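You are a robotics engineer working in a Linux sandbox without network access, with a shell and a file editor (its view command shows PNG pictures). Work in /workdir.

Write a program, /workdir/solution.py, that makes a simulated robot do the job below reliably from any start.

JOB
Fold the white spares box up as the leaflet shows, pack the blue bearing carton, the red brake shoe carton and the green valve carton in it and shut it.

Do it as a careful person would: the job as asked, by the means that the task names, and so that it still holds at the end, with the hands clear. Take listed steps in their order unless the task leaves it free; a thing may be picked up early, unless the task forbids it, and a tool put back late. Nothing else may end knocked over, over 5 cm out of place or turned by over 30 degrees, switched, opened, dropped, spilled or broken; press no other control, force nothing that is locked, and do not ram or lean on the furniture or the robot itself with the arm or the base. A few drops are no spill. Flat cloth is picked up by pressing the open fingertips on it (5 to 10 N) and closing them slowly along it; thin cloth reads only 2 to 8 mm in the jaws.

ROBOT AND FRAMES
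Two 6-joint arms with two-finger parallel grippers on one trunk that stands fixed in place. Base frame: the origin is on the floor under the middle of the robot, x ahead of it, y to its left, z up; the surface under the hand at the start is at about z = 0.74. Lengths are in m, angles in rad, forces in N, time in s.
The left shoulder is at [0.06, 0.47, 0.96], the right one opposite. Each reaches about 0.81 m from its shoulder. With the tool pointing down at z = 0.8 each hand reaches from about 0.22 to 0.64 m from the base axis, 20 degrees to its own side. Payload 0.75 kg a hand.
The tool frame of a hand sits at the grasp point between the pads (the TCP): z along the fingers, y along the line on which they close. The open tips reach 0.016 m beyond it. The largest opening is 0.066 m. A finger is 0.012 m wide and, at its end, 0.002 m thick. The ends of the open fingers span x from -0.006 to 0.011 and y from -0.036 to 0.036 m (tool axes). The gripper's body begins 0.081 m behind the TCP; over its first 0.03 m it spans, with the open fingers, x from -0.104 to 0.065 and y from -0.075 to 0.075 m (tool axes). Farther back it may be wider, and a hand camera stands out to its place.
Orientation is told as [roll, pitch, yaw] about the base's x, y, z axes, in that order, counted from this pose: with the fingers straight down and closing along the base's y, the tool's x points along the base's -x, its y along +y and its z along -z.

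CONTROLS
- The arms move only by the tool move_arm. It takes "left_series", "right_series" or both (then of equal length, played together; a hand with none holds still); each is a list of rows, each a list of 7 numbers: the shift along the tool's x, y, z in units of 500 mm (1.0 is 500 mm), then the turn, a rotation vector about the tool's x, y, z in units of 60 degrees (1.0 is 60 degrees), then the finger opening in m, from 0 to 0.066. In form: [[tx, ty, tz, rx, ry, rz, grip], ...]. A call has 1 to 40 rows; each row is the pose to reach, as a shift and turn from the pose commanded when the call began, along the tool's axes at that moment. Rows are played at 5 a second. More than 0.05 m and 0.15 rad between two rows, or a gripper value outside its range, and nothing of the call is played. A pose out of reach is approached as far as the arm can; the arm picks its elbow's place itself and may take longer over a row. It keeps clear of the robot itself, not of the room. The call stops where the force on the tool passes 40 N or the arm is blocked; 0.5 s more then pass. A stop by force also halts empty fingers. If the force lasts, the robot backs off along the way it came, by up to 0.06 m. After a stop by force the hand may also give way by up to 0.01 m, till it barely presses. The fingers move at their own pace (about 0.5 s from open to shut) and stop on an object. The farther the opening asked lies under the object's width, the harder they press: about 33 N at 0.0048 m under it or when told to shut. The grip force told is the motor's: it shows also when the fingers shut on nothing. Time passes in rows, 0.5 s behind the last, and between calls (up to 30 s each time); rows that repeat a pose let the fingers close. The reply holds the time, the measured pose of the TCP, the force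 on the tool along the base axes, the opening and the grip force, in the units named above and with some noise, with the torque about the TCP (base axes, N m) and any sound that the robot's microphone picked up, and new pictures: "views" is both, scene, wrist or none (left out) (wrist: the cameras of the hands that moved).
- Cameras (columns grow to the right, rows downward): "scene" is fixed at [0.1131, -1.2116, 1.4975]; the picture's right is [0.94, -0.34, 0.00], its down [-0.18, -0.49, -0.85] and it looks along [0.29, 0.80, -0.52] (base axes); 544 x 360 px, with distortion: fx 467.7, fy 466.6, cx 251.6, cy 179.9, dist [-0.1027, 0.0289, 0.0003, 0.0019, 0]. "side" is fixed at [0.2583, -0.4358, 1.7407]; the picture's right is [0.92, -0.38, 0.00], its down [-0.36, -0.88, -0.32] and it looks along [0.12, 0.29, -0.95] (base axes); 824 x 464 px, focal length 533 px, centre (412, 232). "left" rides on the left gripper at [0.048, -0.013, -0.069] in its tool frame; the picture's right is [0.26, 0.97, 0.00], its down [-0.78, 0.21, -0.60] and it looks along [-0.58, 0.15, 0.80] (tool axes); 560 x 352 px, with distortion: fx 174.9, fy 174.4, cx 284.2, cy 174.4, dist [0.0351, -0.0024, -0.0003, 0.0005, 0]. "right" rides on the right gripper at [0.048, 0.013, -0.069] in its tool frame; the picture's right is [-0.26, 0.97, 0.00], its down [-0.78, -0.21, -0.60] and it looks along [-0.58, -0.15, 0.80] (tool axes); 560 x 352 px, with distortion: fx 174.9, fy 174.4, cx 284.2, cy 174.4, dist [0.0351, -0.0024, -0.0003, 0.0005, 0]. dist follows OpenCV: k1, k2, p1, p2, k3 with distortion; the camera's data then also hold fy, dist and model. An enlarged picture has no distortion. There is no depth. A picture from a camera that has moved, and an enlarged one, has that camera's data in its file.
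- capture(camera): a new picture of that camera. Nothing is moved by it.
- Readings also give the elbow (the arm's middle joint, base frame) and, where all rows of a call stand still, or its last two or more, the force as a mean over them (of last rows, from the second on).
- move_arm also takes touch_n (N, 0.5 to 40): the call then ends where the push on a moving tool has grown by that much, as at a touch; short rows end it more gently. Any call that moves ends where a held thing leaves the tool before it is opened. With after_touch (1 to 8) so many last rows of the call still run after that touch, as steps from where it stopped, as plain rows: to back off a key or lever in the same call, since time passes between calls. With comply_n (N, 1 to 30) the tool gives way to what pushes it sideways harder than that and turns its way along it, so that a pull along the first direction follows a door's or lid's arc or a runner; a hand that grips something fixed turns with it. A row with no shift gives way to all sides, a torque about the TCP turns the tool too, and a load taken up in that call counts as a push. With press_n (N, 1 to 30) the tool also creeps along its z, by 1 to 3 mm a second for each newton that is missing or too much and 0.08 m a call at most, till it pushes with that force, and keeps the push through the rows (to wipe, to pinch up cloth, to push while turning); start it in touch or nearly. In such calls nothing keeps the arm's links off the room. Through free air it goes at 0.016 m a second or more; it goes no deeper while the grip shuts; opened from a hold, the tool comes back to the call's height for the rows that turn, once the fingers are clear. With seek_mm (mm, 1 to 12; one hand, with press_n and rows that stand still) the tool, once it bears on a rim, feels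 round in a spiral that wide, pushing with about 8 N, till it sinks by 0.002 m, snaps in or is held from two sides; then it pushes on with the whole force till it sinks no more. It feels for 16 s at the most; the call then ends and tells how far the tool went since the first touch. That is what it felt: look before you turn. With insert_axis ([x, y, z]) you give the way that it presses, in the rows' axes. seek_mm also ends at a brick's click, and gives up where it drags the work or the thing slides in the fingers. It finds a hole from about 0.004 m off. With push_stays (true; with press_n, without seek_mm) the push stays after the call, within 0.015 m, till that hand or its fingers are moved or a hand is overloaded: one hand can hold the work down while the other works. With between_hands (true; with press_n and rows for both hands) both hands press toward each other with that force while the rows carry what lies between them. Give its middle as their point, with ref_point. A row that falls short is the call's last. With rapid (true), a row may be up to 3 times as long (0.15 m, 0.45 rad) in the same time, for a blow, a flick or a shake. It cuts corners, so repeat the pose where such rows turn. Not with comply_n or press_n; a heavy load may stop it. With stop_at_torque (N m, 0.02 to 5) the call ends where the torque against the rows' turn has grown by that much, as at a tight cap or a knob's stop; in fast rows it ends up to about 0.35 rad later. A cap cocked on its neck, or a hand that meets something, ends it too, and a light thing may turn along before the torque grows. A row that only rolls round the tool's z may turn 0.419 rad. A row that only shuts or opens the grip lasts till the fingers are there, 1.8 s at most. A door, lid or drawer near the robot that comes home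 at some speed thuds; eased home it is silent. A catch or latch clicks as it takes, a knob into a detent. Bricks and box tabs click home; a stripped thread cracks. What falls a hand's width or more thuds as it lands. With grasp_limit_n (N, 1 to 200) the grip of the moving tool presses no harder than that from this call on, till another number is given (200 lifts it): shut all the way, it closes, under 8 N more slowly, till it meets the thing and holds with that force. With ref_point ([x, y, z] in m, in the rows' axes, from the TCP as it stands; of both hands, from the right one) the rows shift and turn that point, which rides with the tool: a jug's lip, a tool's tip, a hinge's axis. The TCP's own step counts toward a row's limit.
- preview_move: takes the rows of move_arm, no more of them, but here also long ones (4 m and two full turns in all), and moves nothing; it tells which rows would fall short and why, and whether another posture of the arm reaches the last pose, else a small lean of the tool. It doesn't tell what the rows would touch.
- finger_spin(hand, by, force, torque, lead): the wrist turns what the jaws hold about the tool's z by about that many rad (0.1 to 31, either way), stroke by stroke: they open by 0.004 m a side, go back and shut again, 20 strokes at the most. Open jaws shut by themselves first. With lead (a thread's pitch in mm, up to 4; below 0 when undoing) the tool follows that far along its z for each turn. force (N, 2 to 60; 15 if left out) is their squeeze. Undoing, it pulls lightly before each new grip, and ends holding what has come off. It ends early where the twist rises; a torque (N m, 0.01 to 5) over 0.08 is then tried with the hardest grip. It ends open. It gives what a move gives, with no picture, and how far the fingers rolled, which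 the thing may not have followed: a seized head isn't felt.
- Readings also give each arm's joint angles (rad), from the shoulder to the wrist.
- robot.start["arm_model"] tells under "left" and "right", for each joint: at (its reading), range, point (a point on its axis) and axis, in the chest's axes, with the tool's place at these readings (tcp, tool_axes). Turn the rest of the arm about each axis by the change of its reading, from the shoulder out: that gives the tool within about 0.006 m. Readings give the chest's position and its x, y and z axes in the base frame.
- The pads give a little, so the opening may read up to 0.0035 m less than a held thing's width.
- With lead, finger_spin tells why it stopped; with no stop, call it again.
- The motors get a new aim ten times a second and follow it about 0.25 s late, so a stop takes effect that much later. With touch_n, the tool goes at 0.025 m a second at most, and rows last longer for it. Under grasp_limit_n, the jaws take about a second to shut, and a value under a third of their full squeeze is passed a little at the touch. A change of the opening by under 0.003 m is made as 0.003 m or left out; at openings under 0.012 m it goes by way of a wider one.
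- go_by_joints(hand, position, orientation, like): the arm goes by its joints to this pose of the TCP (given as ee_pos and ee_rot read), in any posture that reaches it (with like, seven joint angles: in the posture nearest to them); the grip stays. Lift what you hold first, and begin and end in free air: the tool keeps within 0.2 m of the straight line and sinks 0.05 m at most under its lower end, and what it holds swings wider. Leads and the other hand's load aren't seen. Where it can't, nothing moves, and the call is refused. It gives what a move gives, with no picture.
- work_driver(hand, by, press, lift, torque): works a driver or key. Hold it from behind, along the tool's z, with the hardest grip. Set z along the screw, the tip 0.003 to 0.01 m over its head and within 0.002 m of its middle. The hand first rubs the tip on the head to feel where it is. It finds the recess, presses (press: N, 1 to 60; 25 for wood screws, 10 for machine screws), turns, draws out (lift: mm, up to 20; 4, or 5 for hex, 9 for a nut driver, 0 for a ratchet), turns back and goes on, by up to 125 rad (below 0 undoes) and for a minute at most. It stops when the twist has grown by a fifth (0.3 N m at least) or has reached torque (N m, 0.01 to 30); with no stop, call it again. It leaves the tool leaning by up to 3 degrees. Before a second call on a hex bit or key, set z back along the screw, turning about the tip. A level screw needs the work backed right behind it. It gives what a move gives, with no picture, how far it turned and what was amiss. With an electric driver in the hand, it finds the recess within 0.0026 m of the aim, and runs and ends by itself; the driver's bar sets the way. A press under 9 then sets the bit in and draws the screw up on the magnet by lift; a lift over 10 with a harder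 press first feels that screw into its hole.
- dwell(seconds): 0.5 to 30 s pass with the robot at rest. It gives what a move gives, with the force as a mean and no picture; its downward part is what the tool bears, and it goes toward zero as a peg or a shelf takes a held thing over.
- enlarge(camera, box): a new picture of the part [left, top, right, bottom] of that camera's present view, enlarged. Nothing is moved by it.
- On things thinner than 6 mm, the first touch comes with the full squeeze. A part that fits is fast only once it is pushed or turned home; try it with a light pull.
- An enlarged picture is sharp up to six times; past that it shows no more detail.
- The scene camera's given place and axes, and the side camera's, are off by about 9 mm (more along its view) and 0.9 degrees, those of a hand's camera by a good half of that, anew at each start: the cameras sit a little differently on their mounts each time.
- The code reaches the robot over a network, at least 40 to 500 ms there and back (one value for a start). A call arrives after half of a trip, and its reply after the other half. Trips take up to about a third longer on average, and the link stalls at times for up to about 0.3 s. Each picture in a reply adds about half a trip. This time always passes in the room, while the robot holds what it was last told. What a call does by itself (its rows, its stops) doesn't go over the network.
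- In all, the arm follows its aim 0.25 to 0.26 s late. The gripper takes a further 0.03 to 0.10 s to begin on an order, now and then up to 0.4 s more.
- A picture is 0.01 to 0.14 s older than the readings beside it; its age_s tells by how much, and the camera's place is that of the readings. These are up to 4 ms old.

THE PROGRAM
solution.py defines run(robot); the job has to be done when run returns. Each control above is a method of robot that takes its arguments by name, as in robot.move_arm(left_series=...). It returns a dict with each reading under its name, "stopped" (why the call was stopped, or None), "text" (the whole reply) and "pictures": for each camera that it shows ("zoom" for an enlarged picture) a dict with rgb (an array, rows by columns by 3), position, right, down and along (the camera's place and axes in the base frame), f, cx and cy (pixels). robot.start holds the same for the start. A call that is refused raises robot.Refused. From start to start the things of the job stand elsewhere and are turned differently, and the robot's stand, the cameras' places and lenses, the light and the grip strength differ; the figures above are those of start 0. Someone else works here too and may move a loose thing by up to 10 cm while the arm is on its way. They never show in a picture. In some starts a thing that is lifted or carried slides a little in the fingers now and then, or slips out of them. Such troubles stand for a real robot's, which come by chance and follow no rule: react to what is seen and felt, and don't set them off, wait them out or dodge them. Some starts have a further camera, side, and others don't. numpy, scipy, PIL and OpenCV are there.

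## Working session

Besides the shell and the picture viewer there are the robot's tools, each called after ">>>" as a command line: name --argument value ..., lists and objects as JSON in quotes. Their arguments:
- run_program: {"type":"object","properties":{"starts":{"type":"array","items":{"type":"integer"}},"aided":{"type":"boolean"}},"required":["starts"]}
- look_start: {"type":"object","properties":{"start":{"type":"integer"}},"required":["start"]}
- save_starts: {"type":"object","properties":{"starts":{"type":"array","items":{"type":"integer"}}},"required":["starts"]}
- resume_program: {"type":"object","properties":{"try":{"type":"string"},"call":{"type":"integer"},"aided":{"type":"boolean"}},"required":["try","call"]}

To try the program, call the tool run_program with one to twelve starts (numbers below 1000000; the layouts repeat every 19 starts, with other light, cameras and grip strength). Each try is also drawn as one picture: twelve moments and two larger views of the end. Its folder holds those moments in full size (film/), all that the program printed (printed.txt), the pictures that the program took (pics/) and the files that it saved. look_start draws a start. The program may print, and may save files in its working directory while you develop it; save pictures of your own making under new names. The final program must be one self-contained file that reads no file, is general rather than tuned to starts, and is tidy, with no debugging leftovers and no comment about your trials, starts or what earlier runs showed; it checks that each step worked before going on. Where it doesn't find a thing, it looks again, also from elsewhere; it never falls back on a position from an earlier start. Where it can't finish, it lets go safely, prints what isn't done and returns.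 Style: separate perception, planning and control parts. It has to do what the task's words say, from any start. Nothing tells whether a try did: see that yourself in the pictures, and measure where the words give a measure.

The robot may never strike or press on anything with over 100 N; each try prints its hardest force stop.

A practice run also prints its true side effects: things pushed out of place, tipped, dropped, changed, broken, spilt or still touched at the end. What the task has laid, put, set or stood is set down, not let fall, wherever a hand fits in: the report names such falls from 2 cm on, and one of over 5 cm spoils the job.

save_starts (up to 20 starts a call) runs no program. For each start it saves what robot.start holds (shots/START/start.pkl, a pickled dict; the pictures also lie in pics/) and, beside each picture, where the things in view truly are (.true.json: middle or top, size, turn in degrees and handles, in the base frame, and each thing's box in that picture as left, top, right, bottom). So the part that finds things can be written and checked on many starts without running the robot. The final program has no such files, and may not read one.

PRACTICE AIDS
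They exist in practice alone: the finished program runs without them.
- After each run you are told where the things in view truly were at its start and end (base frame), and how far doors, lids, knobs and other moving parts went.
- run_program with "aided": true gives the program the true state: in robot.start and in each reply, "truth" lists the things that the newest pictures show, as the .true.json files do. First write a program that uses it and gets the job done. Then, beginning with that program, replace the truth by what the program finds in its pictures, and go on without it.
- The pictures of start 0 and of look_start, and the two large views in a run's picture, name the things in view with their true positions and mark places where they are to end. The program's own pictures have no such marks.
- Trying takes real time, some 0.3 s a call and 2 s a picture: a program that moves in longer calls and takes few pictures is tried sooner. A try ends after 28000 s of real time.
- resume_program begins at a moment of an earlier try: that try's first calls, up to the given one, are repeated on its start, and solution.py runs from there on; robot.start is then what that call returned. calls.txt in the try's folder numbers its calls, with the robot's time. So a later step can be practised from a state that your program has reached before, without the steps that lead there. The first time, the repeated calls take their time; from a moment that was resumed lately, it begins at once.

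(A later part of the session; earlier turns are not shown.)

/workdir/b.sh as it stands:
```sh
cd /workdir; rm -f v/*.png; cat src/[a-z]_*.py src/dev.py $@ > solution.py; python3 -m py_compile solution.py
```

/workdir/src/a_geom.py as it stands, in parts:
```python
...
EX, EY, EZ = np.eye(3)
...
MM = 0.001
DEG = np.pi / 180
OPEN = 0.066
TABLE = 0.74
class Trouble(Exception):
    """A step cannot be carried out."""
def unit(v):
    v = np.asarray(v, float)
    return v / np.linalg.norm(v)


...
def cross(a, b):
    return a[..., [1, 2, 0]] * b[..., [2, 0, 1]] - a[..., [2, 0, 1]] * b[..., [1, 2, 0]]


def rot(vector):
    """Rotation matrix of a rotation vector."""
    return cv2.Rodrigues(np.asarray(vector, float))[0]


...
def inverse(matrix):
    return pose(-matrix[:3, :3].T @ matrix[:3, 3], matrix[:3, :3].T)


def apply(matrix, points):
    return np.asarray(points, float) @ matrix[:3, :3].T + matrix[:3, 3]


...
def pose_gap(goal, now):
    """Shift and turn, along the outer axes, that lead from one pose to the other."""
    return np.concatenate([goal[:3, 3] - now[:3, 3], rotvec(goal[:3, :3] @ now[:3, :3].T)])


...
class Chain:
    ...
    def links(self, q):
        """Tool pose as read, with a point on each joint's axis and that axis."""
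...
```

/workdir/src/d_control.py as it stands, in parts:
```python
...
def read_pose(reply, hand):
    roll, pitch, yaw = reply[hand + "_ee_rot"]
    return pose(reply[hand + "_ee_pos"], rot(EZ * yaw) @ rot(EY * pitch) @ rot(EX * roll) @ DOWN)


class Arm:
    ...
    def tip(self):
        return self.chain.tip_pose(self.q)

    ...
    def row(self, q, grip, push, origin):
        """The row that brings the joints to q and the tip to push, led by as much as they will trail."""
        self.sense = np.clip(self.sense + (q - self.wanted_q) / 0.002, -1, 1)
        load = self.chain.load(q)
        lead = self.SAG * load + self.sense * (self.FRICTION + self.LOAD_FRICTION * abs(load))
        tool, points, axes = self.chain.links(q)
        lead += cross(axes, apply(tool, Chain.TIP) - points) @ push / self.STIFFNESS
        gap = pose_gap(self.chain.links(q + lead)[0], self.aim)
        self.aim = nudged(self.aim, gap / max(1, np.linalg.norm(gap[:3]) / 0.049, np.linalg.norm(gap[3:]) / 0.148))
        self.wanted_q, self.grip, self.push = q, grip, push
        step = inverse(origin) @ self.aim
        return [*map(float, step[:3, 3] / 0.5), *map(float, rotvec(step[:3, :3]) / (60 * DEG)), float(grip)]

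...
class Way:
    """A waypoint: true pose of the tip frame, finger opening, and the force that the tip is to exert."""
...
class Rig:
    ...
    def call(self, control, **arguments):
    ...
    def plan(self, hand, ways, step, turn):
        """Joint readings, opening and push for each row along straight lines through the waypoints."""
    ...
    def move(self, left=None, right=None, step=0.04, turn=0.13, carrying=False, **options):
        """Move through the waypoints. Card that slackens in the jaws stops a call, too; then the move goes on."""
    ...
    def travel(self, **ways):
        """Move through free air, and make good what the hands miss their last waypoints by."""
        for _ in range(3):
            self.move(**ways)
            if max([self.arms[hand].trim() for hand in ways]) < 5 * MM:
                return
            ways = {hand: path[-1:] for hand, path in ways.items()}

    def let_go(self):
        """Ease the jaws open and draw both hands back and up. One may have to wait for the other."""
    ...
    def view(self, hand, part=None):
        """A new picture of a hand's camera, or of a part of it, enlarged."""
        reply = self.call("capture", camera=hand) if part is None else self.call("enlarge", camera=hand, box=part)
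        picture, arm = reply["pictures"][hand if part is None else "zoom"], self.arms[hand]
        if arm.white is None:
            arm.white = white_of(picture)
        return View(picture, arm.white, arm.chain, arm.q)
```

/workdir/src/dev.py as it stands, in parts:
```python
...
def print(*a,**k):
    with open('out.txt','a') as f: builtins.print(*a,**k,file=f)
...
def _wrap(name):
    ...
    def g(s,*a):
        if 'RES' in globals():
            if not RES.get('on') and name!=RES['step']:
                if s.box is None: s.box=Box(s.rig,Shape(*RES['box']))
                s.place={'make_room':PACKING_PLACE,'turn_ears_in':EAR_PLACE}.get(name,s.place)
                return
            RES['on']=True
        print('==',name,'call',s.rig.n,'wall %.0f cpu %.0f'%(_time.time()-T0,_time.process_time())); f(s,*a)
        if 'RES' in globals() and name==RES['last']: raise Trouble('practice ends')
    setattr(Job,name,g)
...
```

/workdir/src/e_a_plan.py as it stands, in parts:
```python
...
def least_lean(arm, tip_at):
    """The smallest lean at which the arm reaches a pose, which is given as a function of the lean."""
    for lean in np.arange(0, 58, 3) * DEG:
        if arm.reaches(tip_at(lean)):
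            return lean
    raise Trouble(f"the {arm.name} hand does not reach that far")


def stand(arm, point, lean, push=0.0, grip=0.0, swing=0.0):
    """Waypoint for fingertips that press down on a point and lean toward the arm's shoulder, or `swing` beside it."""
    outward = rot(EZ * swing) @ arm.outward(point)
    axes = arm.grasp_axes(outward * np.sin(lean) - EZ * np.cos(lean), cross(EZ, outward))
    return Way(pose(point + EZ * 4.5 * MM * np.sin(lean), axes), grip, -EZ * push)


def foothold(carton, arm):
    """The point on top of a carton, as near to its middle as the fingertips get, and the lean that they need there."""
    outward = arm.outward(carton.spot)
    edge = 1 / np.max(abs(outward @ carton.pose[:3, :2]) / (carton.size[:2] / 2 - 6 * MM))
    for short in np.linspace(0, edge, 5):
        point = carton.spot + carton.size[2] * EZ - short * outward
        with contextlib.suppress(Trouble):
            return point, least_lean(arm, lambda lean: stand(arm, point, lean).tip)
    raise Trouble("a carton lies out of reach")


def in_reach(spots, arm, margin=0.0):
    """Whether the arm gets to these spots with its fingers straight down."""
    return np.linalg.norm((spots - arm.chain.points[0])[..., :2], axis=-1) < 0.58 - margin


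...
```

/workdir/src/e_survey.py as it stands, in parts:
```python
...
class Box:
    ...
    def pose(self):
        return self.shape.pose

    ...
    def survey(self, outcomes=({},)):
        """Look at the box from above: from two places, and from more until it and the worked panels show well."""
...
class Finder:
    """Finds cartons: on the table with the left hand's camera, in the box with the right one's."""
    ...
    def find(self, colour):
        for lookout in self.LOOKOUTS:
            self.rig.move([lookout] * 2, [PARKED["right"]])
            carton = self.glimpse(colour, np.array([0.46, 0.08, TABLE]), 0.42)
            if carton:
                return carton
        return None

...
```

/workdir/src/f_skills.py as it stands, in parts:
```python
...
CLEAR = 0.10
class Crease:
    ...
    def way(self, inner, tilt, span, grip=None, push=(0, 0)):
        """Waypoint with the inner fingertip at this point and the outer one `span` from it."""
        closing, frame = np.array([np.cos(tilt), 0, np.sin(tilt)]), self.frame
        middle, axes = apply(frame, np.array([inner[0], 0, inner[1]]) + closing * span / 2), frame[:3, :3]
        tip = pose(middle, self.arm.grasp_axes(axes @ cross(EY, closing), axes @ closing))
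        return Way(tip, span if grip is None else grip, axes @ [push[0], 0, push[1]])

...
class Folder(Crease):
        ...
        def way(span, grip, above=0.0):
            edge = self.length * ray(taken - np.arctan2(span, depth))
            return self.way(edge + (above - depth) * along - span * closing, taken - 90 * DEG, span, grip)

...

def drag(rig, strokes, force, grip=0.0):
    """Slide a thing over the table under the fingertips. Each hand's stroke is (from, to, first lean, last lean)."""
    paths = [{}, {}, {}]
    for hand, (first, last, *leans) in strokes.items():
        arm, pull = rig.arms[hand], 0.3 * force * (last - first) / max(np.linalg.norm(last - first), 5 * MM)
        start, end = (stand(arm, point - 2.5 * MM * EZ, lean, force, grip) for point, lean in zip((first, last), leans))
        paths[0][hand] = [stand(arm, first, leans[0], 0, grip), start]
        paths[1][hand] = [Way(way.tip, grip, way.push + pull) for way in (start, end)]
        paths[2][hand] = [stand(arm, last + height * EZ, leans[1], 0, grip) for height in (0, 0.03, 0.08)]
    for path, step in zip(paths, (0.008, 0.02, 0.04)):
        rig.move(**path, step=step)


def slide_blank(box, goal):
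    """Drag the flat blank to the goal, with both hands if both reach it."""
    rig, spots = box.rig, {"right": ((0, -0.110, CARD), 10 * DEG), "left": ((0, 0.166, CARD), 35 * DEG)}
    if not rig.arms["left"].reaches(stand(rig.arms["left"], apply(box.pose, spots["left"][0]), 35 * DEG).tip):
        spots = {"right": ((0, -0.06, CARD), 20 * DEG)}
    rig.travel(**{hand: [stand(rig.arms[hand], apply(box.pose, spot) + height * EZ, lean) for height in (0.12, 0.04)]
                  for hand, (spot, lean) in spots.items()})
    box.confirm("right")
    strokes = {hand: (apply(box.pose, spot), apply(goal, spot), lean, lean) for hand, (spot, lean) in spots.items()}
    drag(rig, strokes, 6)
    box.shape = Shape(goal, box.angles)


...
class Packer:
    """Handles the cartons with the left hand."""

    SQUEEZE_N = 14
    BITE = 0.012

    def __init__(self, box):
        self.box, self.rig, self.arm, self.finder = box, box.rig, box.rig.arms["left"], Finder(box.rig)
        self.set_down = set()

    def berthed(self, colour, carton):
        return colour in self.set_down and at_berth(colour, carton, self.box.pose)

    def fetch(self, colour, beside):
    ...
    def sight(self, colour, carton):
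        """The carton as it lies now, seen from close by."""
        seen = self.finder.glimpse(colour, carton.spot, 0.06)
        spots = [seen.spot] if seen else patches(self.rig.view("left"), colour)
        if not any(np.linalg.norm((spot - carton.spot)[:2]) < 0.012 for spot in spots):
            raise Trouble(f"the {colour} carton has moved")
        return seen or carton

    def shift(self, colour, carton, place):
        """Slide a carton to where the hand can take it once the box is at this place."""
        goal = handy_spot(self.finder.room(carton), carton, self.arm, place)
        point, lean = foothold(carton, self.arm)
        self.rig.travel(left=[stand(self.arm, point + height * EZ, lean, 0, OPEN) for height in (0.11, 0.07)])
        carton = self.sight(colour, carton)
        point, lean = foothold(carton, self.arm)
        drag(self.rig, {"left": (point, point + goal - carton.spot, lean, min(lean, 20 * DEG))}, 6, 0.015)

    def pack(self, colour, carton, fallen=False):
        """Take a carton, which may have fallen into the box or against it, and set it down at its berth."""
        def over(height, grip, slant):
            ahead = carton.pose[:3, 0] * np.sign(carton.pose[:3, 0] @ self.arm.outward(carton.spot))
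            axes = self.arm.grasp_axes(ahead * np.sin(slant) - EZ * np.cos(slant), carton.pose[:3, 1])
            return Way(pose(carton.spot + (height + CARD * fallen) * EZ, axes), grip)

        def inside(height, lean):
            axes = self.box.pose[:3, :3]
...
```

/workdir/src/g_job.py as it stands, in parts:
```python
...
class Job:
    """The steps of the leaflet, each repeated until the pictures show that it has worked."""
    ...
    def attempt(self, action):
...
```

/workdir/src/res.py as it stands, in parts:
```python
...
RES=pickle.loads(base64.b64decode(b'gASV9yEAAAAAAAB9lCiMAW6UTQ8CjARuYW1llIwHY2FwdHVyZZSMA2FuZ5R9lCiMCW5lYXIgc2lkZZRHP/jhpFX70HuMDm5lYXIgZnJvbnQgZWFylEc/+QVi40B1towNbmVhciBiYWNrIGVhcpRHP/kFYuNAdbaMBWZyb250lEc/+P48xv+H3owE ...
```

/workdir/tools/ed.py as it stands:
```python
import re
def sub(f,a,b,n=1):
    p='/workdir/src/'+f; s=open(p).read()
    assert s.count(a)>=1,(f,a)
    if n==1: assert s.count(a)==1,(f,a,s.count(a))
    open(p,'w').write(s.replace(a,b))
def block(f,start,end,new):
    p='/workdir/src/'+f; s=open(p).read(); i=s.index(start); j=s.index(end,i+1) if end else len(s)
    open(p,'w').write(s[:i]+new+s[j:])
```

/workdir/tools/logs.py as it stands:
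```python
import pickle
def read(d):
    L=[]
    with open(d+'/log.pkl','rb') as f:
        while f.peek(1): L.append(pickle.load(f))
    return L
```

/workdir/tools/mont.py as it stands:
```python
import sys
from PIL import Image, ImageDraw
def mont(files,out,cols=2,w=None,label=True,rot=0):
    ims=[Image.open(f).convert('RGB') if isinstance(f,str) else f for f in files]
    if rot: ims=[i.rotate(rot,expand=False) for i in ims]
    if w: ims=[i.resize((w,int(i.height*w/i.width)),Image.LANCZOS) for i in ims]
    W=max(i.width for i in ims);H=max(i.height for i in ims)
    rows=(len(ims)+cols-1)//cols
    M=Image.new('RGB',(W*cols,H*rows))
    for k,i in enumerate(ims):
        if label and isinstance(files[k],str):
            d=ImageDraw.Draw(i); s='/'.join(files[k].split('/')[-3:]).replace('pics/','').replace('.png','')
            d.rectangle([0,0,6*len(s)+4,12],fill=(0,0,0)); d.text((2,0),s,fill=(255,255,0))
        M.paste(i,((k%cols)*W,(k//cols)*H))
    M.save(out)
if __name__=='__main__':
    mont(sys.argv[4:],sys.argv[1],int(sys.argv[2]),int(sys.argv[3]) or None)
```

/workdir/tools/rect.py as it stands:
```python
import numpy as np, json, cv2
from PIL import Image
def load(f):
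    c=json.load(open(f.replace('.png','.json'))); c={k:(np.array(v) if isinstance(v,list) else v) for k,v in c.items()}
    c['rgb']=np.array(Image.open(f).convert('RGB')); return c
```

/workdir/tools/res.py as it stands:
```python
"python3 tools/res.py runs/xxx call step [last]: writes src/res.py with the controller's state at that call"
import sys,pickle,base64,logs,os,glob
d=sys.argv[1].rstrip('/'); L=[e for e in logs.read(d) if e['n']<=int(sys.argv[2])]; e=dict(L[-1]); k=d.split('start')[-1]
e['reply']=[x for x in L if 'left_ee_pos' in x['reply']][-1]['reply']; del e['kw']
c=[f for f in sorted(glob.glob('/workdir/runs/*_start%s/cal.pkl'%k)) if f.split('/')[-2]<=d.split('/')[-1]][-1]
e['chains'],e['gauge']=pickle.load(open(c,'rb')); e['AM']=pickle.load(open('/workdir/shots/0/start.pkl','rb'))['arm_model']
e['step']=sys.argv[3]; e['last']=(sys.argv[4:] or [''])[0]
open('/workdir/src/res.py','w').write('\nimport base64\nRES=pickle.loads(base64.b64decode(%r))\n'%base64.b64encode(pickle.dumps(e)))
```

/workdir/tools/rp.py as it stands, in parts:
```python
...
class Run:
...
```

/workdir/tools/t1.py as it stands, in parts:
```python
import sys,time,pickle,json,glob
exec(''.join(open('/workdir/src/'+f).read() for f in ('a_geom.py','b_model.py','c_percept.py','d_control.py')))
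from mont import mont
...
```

View /workdir/runs/070_start318/film.png

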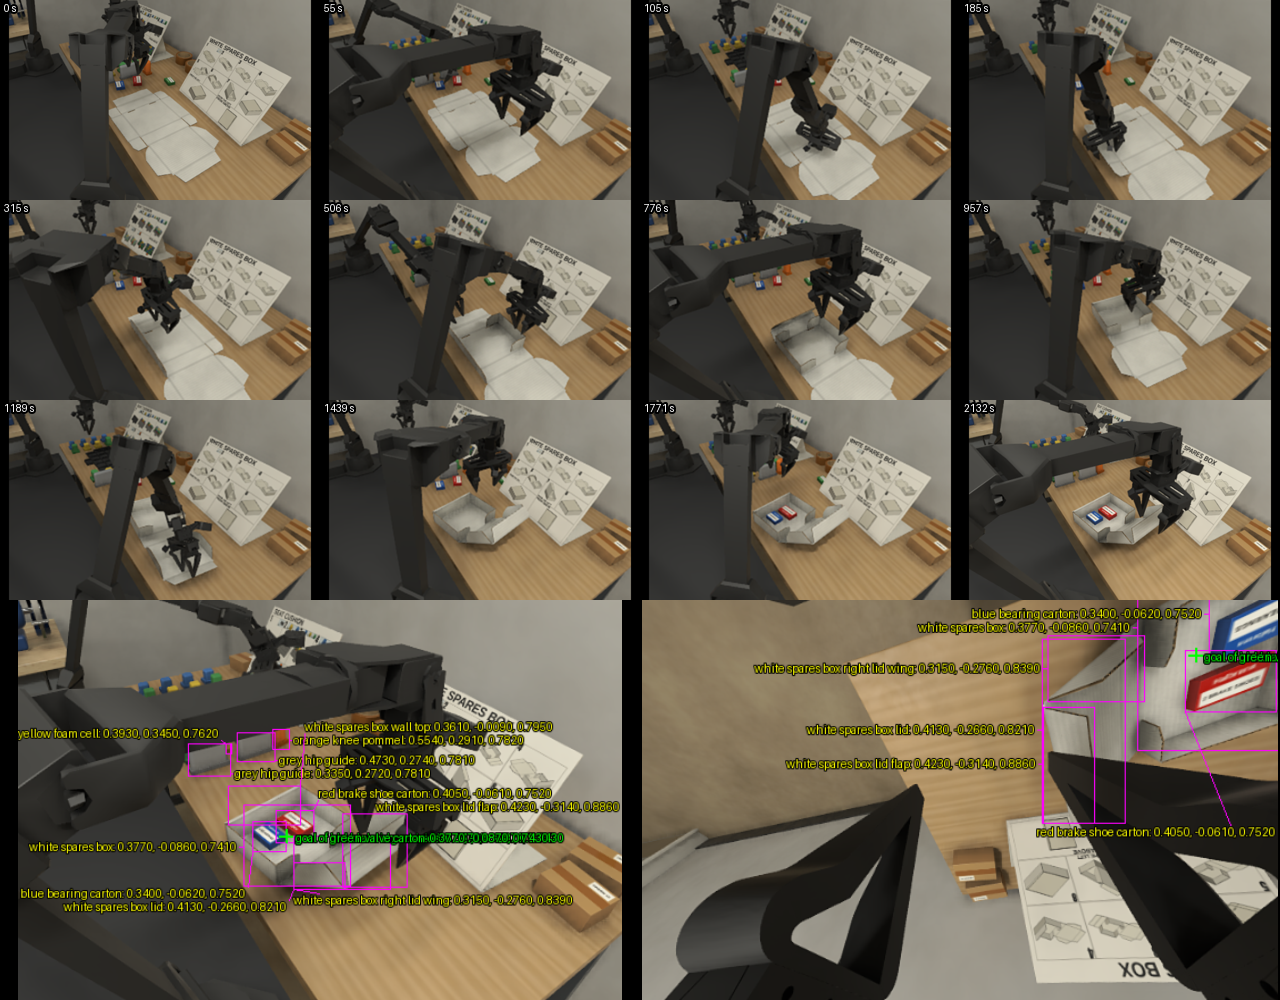

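```bash
cd /workdir && cat > /tmp/q.py <<'E'
exec(open('/workdir/tools/rp.py').read())
import logs
d='/workdir/runs/070_start318'; L=logs.read(d); R=Run(d); ch=R.chains['left']
for e in L:
    if e['n'] in (542,546,547,581,585,586):
        a=e['arms']['left']; r=e['reply']
        print(e['n'],'q',a['q'].round(3),'wq',a['wanted_q'].round(3),'F',r['left_wrist_force'],'T',r['left_torque'],'aim-read',((a['aim']-read_pose(r,'left'))[:3,3]*1000).round(1), [k for k in r if not k.startswith(('left_','right_','chest'))])
print(ch.limits[1], (ch.errors[:6]/DEG).round(1), ch.errors[6:12].round(4))
E
python3 /tmp/q.py; grep -E "g1[45]\.[0-9]/" runs/070_start318/out.txt | cut -c1-48 | awk 'NR%3!=0' | paste - - | head -16; ls runs/070_start318/pics | grep png | head -14 | tr '\n' ' '
```

```text
542 q [ 0.548  1.061  0.833 -0.024  0.324  0.019] wq [ 0.55   1.046  0.847 -0.014  0.314  0.007] F [-9.9, 6.0, 4.1] T [0.16, 0.19, -0.02] aim-read [-2.1  0.2 -2.2] ['stopped', 'text', 'time', "left joints allow a turn about the tool's z of", 'stops so far']
546 q [ 0.551  1.193  0.799 -0.026  0.22   0.019] wq [ 0.55   1.194  0.804 -0.013  0.211  0.006] F [-3.4, 2.1, 7.2] T [-0.01, -0.07, -0.02] aim-read [ -5.6   4.8 -21.9] ['stopped', 'text', 'time', "left joints allow a turn about the tool's z of", 'stops so far']
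547 q [ 0.767  0.681  1.615 -0.033  0.537  0.033] wq [ 0.75   0.671  1.604 -0.016  0.529  0.01 ] F [8.8, -7.0, -7.7] T [-0.16, -0.26, -0.03] aim-read [-1.3  0.8  6.4] ['stopped', 'text', 'time', "left joints allow a turn about the tool's z of", 'stops so far']
581 q [ 0.552  1.028  0.846 -0.024  0.379  0.021] wq [ 0.55   1.055  0.799 -0.014  0.406  0.007] F [1.8, -1.1, 3.7] T [0.21, 0.17, 0.02] aim-read [  2.4   0.3 -11.4] ['stopped', 'text', 'time', "left joints allow a turn about the tool's z of", 'stops so far']
585 q [ 0.551  1.208  0.74  -0.023  0.31   0.021] wq [ 0.55   1.196  0.766 -0.014  0.298  0.007] F [-12.2, 6.6, 9.3] T [0.05, 0.06, -0.02] aim-read [ -7.2   6.5 -21. ] ['stopped', 'text', 'time', "left joints allow a turn about the tool's z of", 'stops so far']
586 q [ 0.735  0.714  1.554 -0.033  0.57   0.035] wq [ 0.718  0.702  1.54  -0.016  0.561  0.01 ] F [7.5, -7.0, -6.9] T [-0.18, -0.25, -0.02] aim-read [0.2 0.1 8.2] ['stopped', 'text', 'time', "left joints allow a turn about the tool's z of", 'stops so far']
[-1.81514  1.22173] [-0.4  0.2 -0.3  0.7 -0.5 -0.6] [ 0.     -0.0002  0.0022 -0.0003 -0.0015 -0.    ]
546 t1399 l(343 98 20) e(-0 -0 1) g15.3/0	547 t1403 l(95 175 8) e(-11 2 -9) g15.3/0
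585 t1465 l(348 99 20) e(1 -2 1) g14.9/0	586 t1469 l(120 179 6) e(-12 3 -11) g14.9/0
603 t1497 l(349 97 20) e(1 -2 1) g14.9/0	604 t1500 l(126 177 5) e(-9 4 -12) g14.9/0
657 t1600 l(348 102 20) e(2 1 1) g14.9/0	658 t1603 l(190 240 5) e(-6 8 -13) g14.9/0
675 t1633 l(344 102 20) e(1 -1 1) g14.7/0	676 t1636 l(194 251 5) e(-7 8 -12) g14.9/0
693 t1664 l(348 97 20) e(-1 -2 1) g14.9/0	694 t1667 l(198 245 6) e(-8 7 -11) g14.9/0
710 t1695 l(348 100 20) e(1 -1 1) g15.1/0	711 t1698 l(195 249 7) e(-6 6 -10) g15.1/0
749 t1760 l(349 99 20) e(1 1 1) g15.5/0	750 t1763 l(198 245 4) e(-8 7 -14) g15.5/0
767 t1790 l(351 98 20) e(3 -1 1) g15.5/0	768 t1793 l(200 244 6) e(-5 7 -11) g15.5/0
785 t1820 l(349 99 20) e(1 -0 1) g14.9/0	786 t1823 l(199 245 7) e(-7 7 -10) g14.9/0
803 t1850 l(346 99 20) e(0 -2 1) g14.9/0	804 t1853 l(198 246 6) e(-5 6 -11) g14.9/0
821 t1880 l(347 100 20) e(2 -1 1) g15.2/0	822 t1883 l(196 247 5) e(-7 7 -12) g15.2/0
839 t1909 l(349 100 20) e(1 1 1) g15.1/0	840 t1912 l(201 244 5) e(-5 7 -12) g15.1/0
857 t1939 l(350 99 20) e(2 0 1) g15.2/0	858 t1942 l(201 244 7) e(-5 7 -10) g15.2/0
875 t1969 l(352 98 20) e(4 -0 1) g14.9/0	876 t1972 l(201 243 7) e(-5 5 -10) g14.9/0
893 t1999 l(348 100 20) e(3 -1 1) g14.9/0	894 t2002 l(200 248 7) e(-4 8 -10) g14.9/0
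1005_right.png 1006_zoom.png 1008_left.png 1009_zoom.png 1011_left.png 1013_left.png 1015_left.png 1016_zoom.png 1017_left.png 1023_right.png 1024_zoom.png 1026_left.png 1027_zoom.png 1029_left.png 
```

```bash
cd /workdir && cat > /tmp/e1.py <<'E'
exec(open('/workdir/tools/ed.py').read())
block('f_skills.py','def drag(','def slide_blank','''def drag(rig, strokes, force, grip=0.0, pace=0.02):
    """Slide a thing over the table under the fingertips. Each hand's stroke is a list of points with their leans."""
    paths = [{}, {}, {}]
    for hand, stroke in strokes.items():
        (first, first_lean), *_, (last, last_lean) = stroke
        arm, pull = rig.arms[hand], 0.3 * force * (last - first) / max(np.linalg.norm(last - first), 5 * MM)
        ways = [stand(arm, point - 2.5 * MM * EZ, lean, force, grip) for point, lean in stroke]
        paths[0][hand] = [stand(arm, first, first_lean, 0, grip), ways[0]]
        paths[1][hand] = [Way(way.tip, grip, way.push + pull) for way in ways]
        paths[2][hand] = [stand(arm, last + height * EZ, last_lean, 0, grip) for height in (0, 0.03, 0.08)]
    for path, step in zip(paths, (0.008, pace, 0.04)):
        rig.move(**path, step=step)


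''')
sub('f_skills.py','''    strokes = {hand: (apply(box.pose, spot), apply(goal, spot), lean, lean) for hand, (spot, lean) in spots.items()}
    drag(rig, strokes, 6)''','''    drag(rig, {hand: [(apply(place, spot), lean) for place in (box.pose, goal)]
               for hand, (spot, lean) in spots.items()}, 6)''')
block('e_a_plan.py','def foothold','def in_reach','''def uprightest(arm, point):
    """The least lean at which the fingertips press on a point and lift off it. It keeps the gripper's body high."""
    return max(least_lean(arm, lambda lean: stand(arm, point + height * EZ, lean).tip) for height in (0, CLEAR))


def foothold(carton, arm):
    """The point on top of a carton that is as near to its middle as the fingertips get."""
    outward = arm.outward(carton.spot)
    edge = 1 / np.max(abs(outward @ carton.pose[:3, :2]) / (carton.size[:2] / 2 - 6 * MM))
    for short in np.linspace(0, edge, 5):
        point = carton.spot + carton.size[2] * EZ - short * outward
        with contextlib.suppress(Trouble):
            return point, uprightest(arm, point)
    raise Trouble("a carton lies out of reach")


''')
block('f_skills.py','        carton = self.sight(colour, carton)\n        point, lean = foothold','    def pack(self, colour','''        carton = self.sight(colour, carton)
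        points = foothold(carton, self.arm)[0] + np.linspace(0, goal - carton.spot, 4)
        drag(self.rig, {"left": [(point, uprightest(self.arm, point)) for point in points]}, self.DRAG_N, 0.015, 0.01)

''')
sub('f_skills.py','''    SQUEEZE_N = 14
''','''    SQUEEZE_N = 14
    DRAG_N = 8
''')
E
python3 /tmp/e1.py; cat > /tmp/e.py <<'E'

_run=run
def run(robot):
    RES['arms']={h:dict(white=a['white']) for h,a in RES['arms'].items()}
    def pack(s):
        rig=s.rig; rig.let_go(); s.box.survey(); p=Packer(s.box)
        for force in (8,12,18):
            c=p.finder.find('green')
            if in_reach(c.spot,p.arm): break
            print('FORCE',force); p.DRAG_N=force
            s.attempt(lambda:p.shift('green',c,s.box.pose))
        raise Trouble('practice ends')
    Job.pack=pack
    _run(robot)
E
sh b.sh src/res.py /tmp/e.py; python3 - <<'E'
from PIL import Image
import glob,os
P=sorted(glob.glob('/workdir/runs/070_start318/pics/*.png'),key=lambda f:int(os.path.basename(f).split('_')[0]))
print([os.path.basename(f)[:-4] for f in P[:32]])
E
```

```text
['644_scene', '645_left', '651_right', '652_zoom', '654_left', '655_zoom', '657_left', '659_left', '661_left', '662_zoom', '663_left', '669_right', '670_zoom', '672_left', '673_zoom', '675_left', '677_left', '679_left', '680_left', '685_right', '688_right', '691_right', '692_zoom', '694_left', '695_zoom', '697_left', '699_left', '701_left', '702_zoom', '703_left', '709_right', '710_zoom']
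```

>>> resume_program --try "068_start318" --call 584 --aided true

```text
start 318: the program ran to its end; ended at 1456 s after 53 calls; force stops 0; side effects: none; picture: runs/071_start318/film.png
truly, at the start (base frame, m): white spares box middle [0.412, -0.08, 0.741], turned -178.0 degrees; blue bearing carton middle [0.394, 0.205, 0.749], turned -106.0 degrees; white spares box inside top [0.412, -0.081, 0.743], turned -178.0 degrees; red brake shoe carton middle [0.492, 0.198, 0.749], turned 65.0 degrees; green valve carton middle [0.638, 0.104, 0.749], turned 80.0 degrees; grey hip guide middle [0.48, 0.272, 0.781], turned -90.0 degrees; grey hip guide middle [0.335, 0.272, 0.781], turned -90.0 degrees; white spares box right side middle [0.284, -0.083, 0.741], turned to 0.0 degrees (shut 90.0, open 0.0); yellow foam cell middle [0.393, 0.345, 0.762], turned -88.0 degrees; green foam cell middle [0.476, 0.345, 0.768], turned -87.0 degrees; green foam cell middle [0.31, 0.345, 0.768], turned -88.0 degrees; white spares box right front ear middle [0.281, 0.024, 0.741], turned to -0.0 degrees (shut 90.0, open 0.0); orange knee pommel middle [0.587, 0.255, 0.782], turned -90.0 degrees; white spares box right back ear middle [0.287, -0.191, 0.741], turned to 0.0 degrees (shut 90.0, open 0.0); white spares box front wall middle [0.409, 0.029, 0.741], turned to -0.0 degrees (shut 90.0, open 0.0); white spares box back wall middle [0.415, -0.188, 0.741], turned to -0.0 degrees (shut 90.0, open 0.0)
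truly, at the end (base frame, m): white spares box middle [0.377, -0.086, 0.741], turned -169.0 degrees; blue bearing carton middle [0.394, 0.205, 0.749], turned -106.0 degrees; white spares box inside top [0.377, -0.087, 0.743], turned -169.0 degrees; red brake shoe carton middle [0.492, 0.198, 0.749], turned 65.0 degrees; green valve carton middle [0.705, 0.078, 0.749], turned 80.0 degrees; grey hip guide middle [0.48, 0.272, 0.781], turned -90.0 degrees; orange knee pommel middle [0.587, 0.255, 0.782], turned -90.0 degrees; green foam cell middle [0.559, 0.345, 0.768], turned -87.0 degrees; green foam cell middle [0.476, 0.345, 0.768], turned -87.0 degrees; white spares box lid flap middle [0.423, -0.313, 0.886], turned to 86.2 degrees (shut 90.0, open 0.0); grey hip guide middle [0.335, 0.272, 0.781], turned -90.0 degrees; yellow foam cell middle [0.393, 0.345, 0.762], turned -88.0 degrees; white spares box right lid wing middle [0.315, -0.276, 0.839], turned to 86.6 degrees (shut 90.0, open 0.0); white spares box wall top middle [0.361, -0.009, 0.795], turned to 84.2 degrees (shut 90.0, open 0.0); white spares box front wall middle [0.361, -0.005, 0.768], turned to 89.5 degrees (shut 90.0, open 0.0); white spares box inner wall middle [0.362, -0.012, 0.769], turned to 95.0 degrees (shut 90.0, open 0.0)
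truly, parts that move: white spares box right side turns from 90 (shut) to 0 (open) degrees: 0 at the start, 0 to 88.9 on the way, 88.9 at the end; white spares box right front ear turns from 90 (shut) to 0 (open) degrees: -0 at the start, -0 to -0 on the way, -0 at the end; white spares box right back ear turns from 90 (shut) to 0 (open) degrees: 0 at the start, 0 to 89.3 on the way, 89.3 at the end; white spares box front wall turns from 90 (shut) to 0 (open) degrees: -0 at the start, -0 to 89.5 on the way, 89.5 at the end; white spares box back wall turns from 90 (shut) to 0 (open) degrees: -0 at the start, -0 to 37.7 on the way, 37.7 at the end; white spares box lid flap turns from 90 (shut) to 0 (open) degrees: 86.2 at the start, 86.2 to 86.2 on the way, 86.2 at the end; white spares box left side turns from 90 (shut) to 0 (open) degrees: 88.9 at the start, 88.9 to 88.9 on the way, 88.9 at the end; white spares box right lid wing turns from 90 (shut) to 0 (open) degrees: 86.6 at the start, 86.6 to 86.6 on the way, 86.6 at the end
```

```bash
cd /workdir && cat runs/071_start318/out.txt | cut -c1-150 | tail -42
```

```text
529 t1369 l(265 153 60) e(-3 2 -9) g38.6/0 top 84
530 t1372 l(240 176 112) e(-3 3 -8) g50.6/0
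531 t1374 back 38 inner 95
534  LOOK True 372/397 err(1.3 -0.1 0.5) top 88/84
535 t1384 l(21 245 240) e(1 -1 0) g65.6/0 r(-125 -318 275) e(1 -2 5) g65.8/0
537  CARTON green [0.69  0.082] (array([55., 40., 18.]), array([351.,  97.]), 'err', array([-3.5,  1.9]), 0)
FORCE 8
538 t1386 l(21 245 240) e(1 -1 0) g65.6/0
540 t1389 l(176 255 201) e(1 -1 1) g65.6/0
542 t1394 l(351 100 91) e(3 1 -0) g65.6/0
544  CARTON green [0.717 0.076] None
Starting this step afresh: the green carton has moved
546 t1397 l(352 99 93) e(1 -1 1) g65.6/0
547 t1399 l(322 127 140) e(-1 1 -2) g65.6/0
548 t1401 l(299 147 200) e(-1 -0 -0) g65.6/0
549 t1404 l(15 246 240) e(-5 -1 0) g65.6/0 r(-126 -316 273) e(0 -1 3) g65.8/0
551  CARTON green [0.69  0.082] (array([55., 40., 18.]), array([352.,  95.]), 'err', array([-2.3, -0.2]), 0)
FORCE 12
552 t1407 l(15 246 241) e(-5 -0 0) g65.6/0
554 t1410 l(175 255 205) e(-0 -0 5) g65.6/0
556 t1414 l(348 99 94) e(1 -1 3) g65.6/0
558  CARTON green [0.717 0.073] None
Starting this step afresh: the green carton has moved
560 t1418 l(350 97 98) e(2 -2 4) g65.6/0
561 t1420 l(322 124 145) e(1 -1 -2) g65.6/0
562 t1422 l(300 144 204) e(0 -0 -2) g65.6/0
563 t1425 l(18 245 241) e(-2 -2 1) g65.6/0 r(-126 -315 270) e(-0 0 0) g65.8/0
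565  CARTON green [0.69  0.082] (array([55., 40., 18.]), array([352.,  96.]), 'err', array([-2.7,  1.5]), 0)
FORCE 18
566 t1428 l(18 245 241) e(-2 -1 1) g65.6/0
568 t1431 l(175 258 202) e(-0 2 2) g65.6/0
570 t1436 l(346 103 87) e(-1 1 -5) g65.6/0
572  CARTON green [0.705 0.079] None
574 t1444 l(346 101 19) e(-0 -0 0) g15.3/0 left hand out of reach, approached as far as the arm canrow 13 (row 13: joint 2 at its end (1 is at the sho
Starting this step afresh: the left hand falls short
575 t1446 l(345 101 19) e(-0 0 -0) g27.4/1
576 t1448 l(308 135 33) e(-10 7 -38) g39.4/0
577 t1450 l(274 165 55) e(-11 9 -37) g51.4/0
578 t1451 l(262 175 24) e(-12 10 -32) g63.4/0
579 t1453 l(229 207 53) e(-9 9 -29) g63.4/0
580 t1455 l(198 233 87) e(-9 6 -25) g63.4/0
Stopped, as practice ends. Not done: packing the cartons, shutting the box.
```

```bash
cd /workdir && cat > /tmp/e1.py <<'E'
exec(open('/workdir/tools/ed.py').read())
sub('d_control.py','''        gap = pose_gap(self.chain.links(q + lead)[0], self.aim)''','''        gap = pose_gap(self.chain.links(np.clip(q + lead, *(self.chain.limits + [0.003, -0.003]).T))[0], self.aim)''')
sub('f_skills.py','''        self.rig.travel(left=[stand(self.arm, point + height * EZ, lean, 0, OPEN) for height in (0.11, 0.07)])
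''','''        back = 0.05 * np.sin(lean) ** 2 * self.arm.outward(point)
        self.rig.travel(left=[stand(self.arm, point - back + height * EZ, lean, 0, OPEN) for height in (0.11, 0.07)])
''')
E
python3 /tmp/e1.py; cat > /tmp/e.py <<'E'

_run=run
def run(robot):
    RES['arms']={h:dict(white=a['white']) for h,a in RES['arms'].items()}
    def pack(s):
        rig=s.rig; rig.let_go(); p=Packer(s.box); arm=p.arm
        def slow(rig,strokes,force,grip=0.0,pace=0.02):
            (first,lean),*_,(last,_l)=strokes['left']; print('lean',lean/DEG,'at',(apply(inverse(s.box.pose),first)*1000).round())
            rig.move([stand(arm,first,lean,0,grip),stand(arm,first-2.5*MM*EZ,lean,force,grip)],step=0.008); rig.view('left'); rig.call('capture',camera='scene')
            u=unit(last-first)
            for k in range(1,9):
                w=stand(arm,first-2.5*MM*EZ+u*k*3*MM,lean-k*.6*DEG,force,grip); rig.move([Way(w.tip,grip,w.push+.3*force*u)]); print('  F',arm.force,arm.q.round(3)[[1,2,4]])
            rig.view('left'); rig.move([stand(arm,first+u*0.024+0.1*EZ,lean,0,grip)])
        globals()['drag']=slow
        s.attempt(lambda:p.shift('green',p.finder.find('green'),s.box.pose))
        raise Trouble('practice ends')
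    Job.pack=pack
    _run(robot)
E
sh b.sh src/res.py /tmp/e.py
```

```text
(no output)
```

>>> resume_program --try "068_start318" --call 584 --aided true

```text
start 318: the program ran to its end; ended at 1410 s after 28 calls; force stops 0; side effects: none; picture: runs/072_start318/film.png
truly, at the start (base frame, m): white spares box middle [0.412, -0.08, 0.741], turned -178.0 degrees; blue bearing carton middle [0.394, 0.205, 0.749], turned -106.0 degrees; white spares box inside top [0.412, -0.081, 0.743], turned -178.0 degrees; red brake shoe carton middle [0.492, 0.198, 0.749], turned 65.0 degrees; green valve carton middle [0.638, 0.104, 0.749], turned 80.0 degrees; grey hip guide middle [0.48, 0.272, 0.781], turned -90.0 degrees; grey hip guide middle [0.335, 0.272, 0.781], turned -90.0 degrees; white spares box right side middle [0.284, -0.083, 0.741], turned to 0.0 degrees (shut 90.0, open 0.0); yellow foam cell middle [0.393, 0.345, 0.762], turned -88.0 degrees; green foam cell middle [0.476, 0.345, 0.768], turned -87.0 degrees; green foam cell middle [0.31, 0.345, 0.768], turned -88.0 degrees; white spares box right front ear middle [0.281, 0.024, 0.741], turned to -0.0 degrees (shut 90.0, open 0.0); orange knee pommel middle [0.587, 0.255, 0.782], turned -90.0 degrees; white spares box right back ear middle [0.287, -0.191, 0.741], turned to 0.0 degrees (shut 90.0, open 0.0); white spares box front wall middle [0.409, 0.029, 0.741], turned to -0.0 degrees (shut 90.0, open 0.0); white spares box back wall middle [0.415, -0.188, 0.741], turned to -0.0 degrees (shut 90.0, open 0.0)
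truly, at the end (base frame, m): white spares box middle [0.377, -0.086, 0.741], turned -169.0 degrees; blue bearing carton middle [0.394, 0.205, 0.749], turned -106.0 degrees; white spares box inside top [0.377, -0.087, 0.743], turned -169.0 degrees; red brake shoe carton middle [0.492, 0.198, 0.749], turned 65.0 degrees; green valve carton middle [0.708, 0.078, 0.749], turned 77.0 degrees; white spares box lid flap middle [0.423, -0.313, 0.886], turned to 86.2 degrees (shut 90.0, open 0.0); orange knee pommel middle [0.587, 0.255, 0.782], turned -90.0 degrees; white spares box right lid wing middle [0.315, -0.276, 0.839], turned to 86.6 degrees (shut 90.0, open 0.0); brown parcel tape roll middle [0.835, 0.14, 0.764], turned -90.0 degrees; grey hip guide middle [0.48, 0.272, 0.781], turned -90.0 degrees; white spares box lid middle [0.413, -0.266, 0.821], turned to -0.1 degrees (shut 90.0, open 0.0); white spares box left side middle [0.477, -0.065, 0.768], turned to 88.9 degrees (shut 90.0, open 0.0); green foam cell middle [0.559, 0.345, 0.768], turned -87.0 degrees; brown parcel tape roll middle [0.855, 0.26, 0.764], turned -90.0 degrees; white spares box wall top middle [0.361, -0.009, 0.795], turned to 84.2 degrees (shut 90.0, open 0.0); white spares box left lid wing middle [0.508, -0.237, 0.839], turned to 86.1 degrees (shut 90.0, open 0.0)
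truly, parts that move: white spares box right side turns from 90 (shut) to 0 (open) degrees: 0 at the start, 0 to 0 on the way, 0 at the end; white spares box right front ear turns from 90 (shut) to 0 (open) degrees: -0 at the start, -0 to -0 on the way, -0 at the end; white spares box right back ear turns from 90 (shut) to 0 (open) degrees: 0 at the start, 0 to 0 on the way, 0 at the end; white spares box front wall turns from 90 (shut) to 0 (open) degrees: -0 at the start, -0 to 89.5 on the way, 89.5 at the end; white spares box back wall turns from 90 (shut) to 0 (open) degrees: -0 at the start, -0 to -0 on the way, -0 at the end; white spares box lid flap turns from 90 (shut) to 0 (open) degrees: 86.2 at the start, 86.2 to 86.2 on the way, 86.2 at the end; white spares box left side turns from 90 (shut) to 0 (open) degrees: 88.9 at the start, 88.9 to 88.9 on the way, 88.9 at the end; white spares box right lid wing turns from 90 (shut) to 0 (open) degrees: 86.6 at the start, 86.6 to 86.6 on the way, 86.6 at the end
```

```bash
cd /workdir && cat runs/072_start318/out.txt | cut -c1-150 | tail -26; python3 - <<'E'
from PIL import Image
import glob,os
P=[f for f in sorted(glob.glob('/workdir/runs/072_start318/pics/*.png')) if 'left' in f][-3:]
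W=Image.new('RGB',(560*3,352))
for i,f in enumerate(P): W.paste(Image.open(f).convert('RGB'),(560*i,0))
W.save('/workdir/v/a.png')
E
```

```text
534 t1377 l(12 242 239) e(-2 -2 -1) g65.6/0
536 t1380 l(168 254 201) e(-1 0 1) g65.6/0
538 t1385 l(319 123 97) e(0 3 6) g65.6/0
540  CARTON green [0.693 0.082] (array([55., 40., 18.]), array([347.,  94.]), 'err', array([-2.1,  0.5]), 0)
lean 54.0 at [342.  99.  18.]
541 t1392 l(344 96 20) e(2 -3 1) g15.3/0
544 t1395 l(332 93 20) e(-7 -8 0) g15.4/0
  F [12.5 -7.7  3.2] [1.18  0.813 0.244]
545 t1396 l(329 93 19) e(-7 -8 0) g15.3/0
  F [12.8 -8.7  4.1] [1.171 0.825 0.254]
546 t1397 l(320 97 5) e(-13 -5 -14) g15.3/0 green [0.708, 0.078, 0.749] 77.0
  F [ 5.7 -2.6 -1.2] [1.17  0.853 0.269]
547 t1398 l(318 99 2) e(-12 -4 -17) g15.3/0
  F [ 16.7 -10.9  -5.1] [1.169 0.865 0.264]
548 t1400 l(315 102 2) e(-12 -2 -17) g15.3/0
  F [14.4 -9.  -3.5] [1.152 0.893 0.263]
549 t1401 l(314 103 2) e(-11 -2 -17) g15.3/0
  F [16.2 -9.9 -3.8] [1.146 0.903 0.265]
550 t1402 l(311 104 2) e(-11 -1 -17) g15.2/0
  F [15.9 -9.6 -3.4] [1.136 0.915 0.277]
551 t1403 l(308 106 2) e(-11 -0 -17) g15.3/0
  F [ 17.  -10.7  -4.2] [1.126 0.933 0.278]
553 t1405 l(319 102 119) e(-0 -4 -3) g15.3/0
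554 t1407 l(321 100 121) e(2 -3 3) g27.3/0
555 t1410 l(292 126 167) e(-0 -1 -4) g39.3/0
Stopped, as practice ends. Not done: packing the cartons, shutting the box.
```

View /workdir/v/a.png

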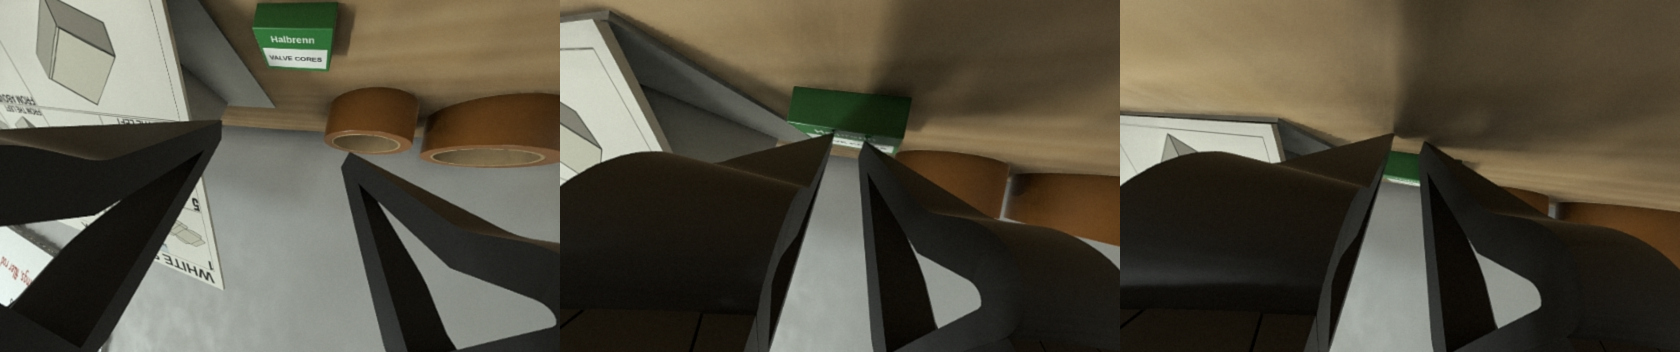

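```bash
cd /workdir && cat > /tmp/e.py <<'E'

_run=run
def run(robot):
    RES['arms']={h:dict(white=a['white']) for h,a in RES['arms'].items()}
    def pack(s):
        rig=s.rig; rig.quiet=True; rig.let_go(); arm=rig.arms['left']
        def where():
            rig.view('left'); t=rig.things['green valve carton']; return apply(rig.gauge,t['centre'])*[1,1,0]+EZ*(TABLE+.018),t['yaw']
        rig.travel(left=[Finder.LOOKOUTS[1]])
        for lean,roll,grip,upper in [(51,90,0,0),(51,30,0,0),(51,60,0,0),(51,12,.066,1),(51,25,.04,1),(51,0,0,0),(48,0,.015,0),(45,0,.015,0),(42,0,.015,0),(39,0,.015,0),(36,0,.015,0),(33,0,.015,0)]:
            c,yaw=where(); o=arm.outward(c); side=cross(EZ,o)
            def way(p,push=0,pull=0):
                w=stand(arm,p,lean*DEG,push,grip); R=w.tip[:3,:3]@rot(EZ*roll*DEG)
                cs=[R@[0.0045,y*(grip/2+(0 if upper else .002)),0] for y in(-1,1)]; cs.sort(key=lambda v:v[2]); k=cs[upper] if roll else (cs[0]+cs[1])/2
                return Way(pose(p-k-(unit(k*[1,1,0])*(0.008 if grip<.05 else 0) if upper else 0),R),grip,-EZ*push-o*pull)
            p=c-o*0.012
            try:
                rig.plan('left',[way(p-.0025*EZ)],.04,.13)
                rig.travel(left=[way(p+.06*EZ),way(p+.03*EZ)])
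                rig.move([way(p),way(p-.0025*EZ,6)],step=.008); z=(arm.tip-arm.wanted)[2,3]; q=arm.q[1]
                rig.move([way(p-.0025*EZ,6,1.8),way(p-.0025*EZ-o*.008,6,1.8)],step=.004)
                rig.move([way(p-o*.008),way(p-o*.008+.06*EZ)])
                rig.move([stand(arm,p-o*.04+.08*EZ,45*DEG,0,OPEN)])
                c2,y2=where(); print('TRIAL',lean,roll,grip,upper,'r %.3f'%((c-arm.chain.points[0])@o),'ez %.0f q1 %.2f'%(z*1000,q),'moved in %.0f mm, yaw %+.0f'%((c-c2)@o*1000,y2-yaw))
            except Trouble as t: print('TRIAL',lean,roll,grip,upper,str(t)[:60]); rig.let_go()
        raise Trouble('practice ends')
    Job.pack=pack
    _run(robot)
E
sh b.sh src/res.py /tmp/e.py
```

```text
(no output)
```

>>> resume_program --try "068_start318" --call 584 --aided true

```text
start 318: the program ran to its end; ended at 1453 s after 55 calls; force stops 0; side effects: none; picture: runs/073_start318/film.png
truly, at the start (base frame, m): white spares box middle [0.412, -0.08, 0.741], turned -178.0 degrees; blue bearing carton middle [0.394, 0.205, 0.749], turned -106.0 degrees; white spares box inside top [0.412, -0.081, 0.743], turned -178.0 degrees; red brake shoe carton middle [0.492, 0.198, 0.749], turned 65.0 degrees; green valve carton middle [0.638, 0.104, 0.749], turned 80.0 degrees; grey hip guide middle [0.48, 0.272, 0.781], turned -90.0 degrees; grey hip guide middle [0.335, 0.272, 0.781], turned -90.0 degrees; white spares box right side middle [0.284, -0.083, 0.741], turned to 0.0 degrees (shut 90.0, open 0.0); yellow foam cell middle [0.393, 0.345, 0.762], turned -88.0 degrees; green foam cell middle [0.476, 0.345, 0.768], turned -87.0 degrees; green foam cell middle [0.31, 0.345, 0.768], turned -88.0 degrees; white spares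 box right front ear middle [0.281, 0.024, 0.741], turned to -0.0 degrees (shut 90.0, open 0.0); orange knee pommel middle [0.587, 0.255, 0.782], turned -90.0 degrees; white spares box right back ear middle [0.287, -0.191, 0.741], turned to 0.0 degrees (shut 90.0, open 0.0); white spares box front wall middle [0.409, 0.029, 0.741], turned to -0.0 degrees (shut 90.0, open 0.0); white spares box back wall middle [0.415, -0.188, 0.741], turned to -0.0 degrees (shut 90.0, open 0.0)
truly, at the end (base frame, m): white spares box middle [0.377, -0.086, 0.741], turned -169.0 degrees; blue bearing carton middle [0.394, 0.205, 0.749], turned -106.0 degrees; white spares box inside top [0.377, -0.087, 0.743], turned -169.0 degrees; red brake shoe carton middle [0.492, 0.198, 0.749], turned 65.0 degrees; green valve carton middle [0.71, 0.078, 0.749], turned 78.0 degrees; white spares box lid flap middle [0.423, -0.313, 0.886], turned to 86.2 degrees (shut 90.0, open 0.0); orange knee pommel middle [0.587, 0.255, 0.782], turned -90.0 degrees; white spares box right lid wing middle [0.315, -0.276, 0.839], turned to 86.6 degrees (shut 90.0, open 0.0); grey hip guide middle [0.48, 0.272, 0.781], turned -90.0 degrees; white spares box lid middle [0.413, -0.266, 0.821], turned to -0.1 degrees (shut 90.0, open 0.0); green foam cell middle [0.559, 0.345, 0.768], turned -87.0 degrees; green foam cell middle [0.476, 0.345, 0.768], turned -87.0 degrees; brown parcel tape roll middle [0.835, 0.14, 0.764], turned -90.0 degrees; white spares box left side middle [0.477, -0.065, 0.768], turned to 88.9 degrees (shut 90.0, open 0.0); white spares box left lid wing middle [0.508, -0.237, 0.839], turned to 86.1 degrees (shut 90.0, open 0.0); white spares box wall top middle [0.361, -0.009, 0.795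], turned to 84.2 degrees (shut 90.0, open 0.0)
truly, parts that move: white spares box right side turns from 90 (shut) to 0 (open) degrees: 0 at the start, 0 to 0 on the way, 0 at the end; white spares box right front ear turns from 90 (shut) to 0 (open) degrees: -0 at the start, -0 to -0 on the way, -0 at the end; white spares box right back ear turns from 90 (shut) to 0 (open) degrees: 0 at the start, 0 to 0 on the way, 0 at the end; white spares box front wall turns from 90 (shut) to 0 (open) degrees: -0 at the start, -0 to 89.5 on the way, 89.5 at the end; white spares box back wall turns from 90 (shut) to 0 (open) degrees: -0 at the start, -0 to -0 on the way, -0 at the end; white spares box lid flap turns from 90 (shut) to 0 (open) degrees: 86.2 at the start, 86.2 to 86.2 on the way, 86.2 at the end; white spares box left side turns from 90 (shut) to 0 (open) degrees: 88.9 at the start, 88.9 to 88.9 on the way, 88.9 at the end; white spares box right lid wing turns from 90 (shut) to 0 (open) degrees: 86.6 at the start, 86.6 to 86.6 on the way, 86.6 at the end
```

```bash
cd /workdir && grep TRIAL runs/073_start318/out.txt
```

```text
TRIAL 51 90 0 0 r 0.757 ez -1 q1 1.20 moved in -1 mm, yaw -1
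TRIAL 51 30 0 0 r 0.758 ez 0 q1 1.21 moved in 0 mm, yaw +0
TRIAL 51 60 0 0 r 0.758 ez -1 q1 1.20 moved in 0 mm, yaw +0
TRIAL 51 12 0.066 1 r 0.758 ez -0 q1 1.21 moved in 0 mm, yaw +0
TRIAL 51 25 0.04 1 r 0.758 ez -0 q1 1.20 moved in -1 mm, yaw +0
TRIAL 51 0 0 0 r 0.759 ez 1 q1 1.22 moved in -3 mm, yaw -1
TRIAL 48 0 0.015 0 the left hand cannot reach [0.705 0.082 0.759]
TRIAL 45 0 0.015 0 the left hand cannot reach [0.705 0.082 0.759]
TRIAL 42 0 0.015 0 the left hand cannot reach [0.705 0.082 0.759]
TRIAL 39 0 0.015 0 the left hand cannot reach [0.705 0.081 0.758]
TRIAL 36 0 0.015 0 the left hand cannot reach [0.705 0.081 0.758]
TRIAL 33 0 0.015 0 the left hand cannot reach [0.706 0.081 0.758]
```

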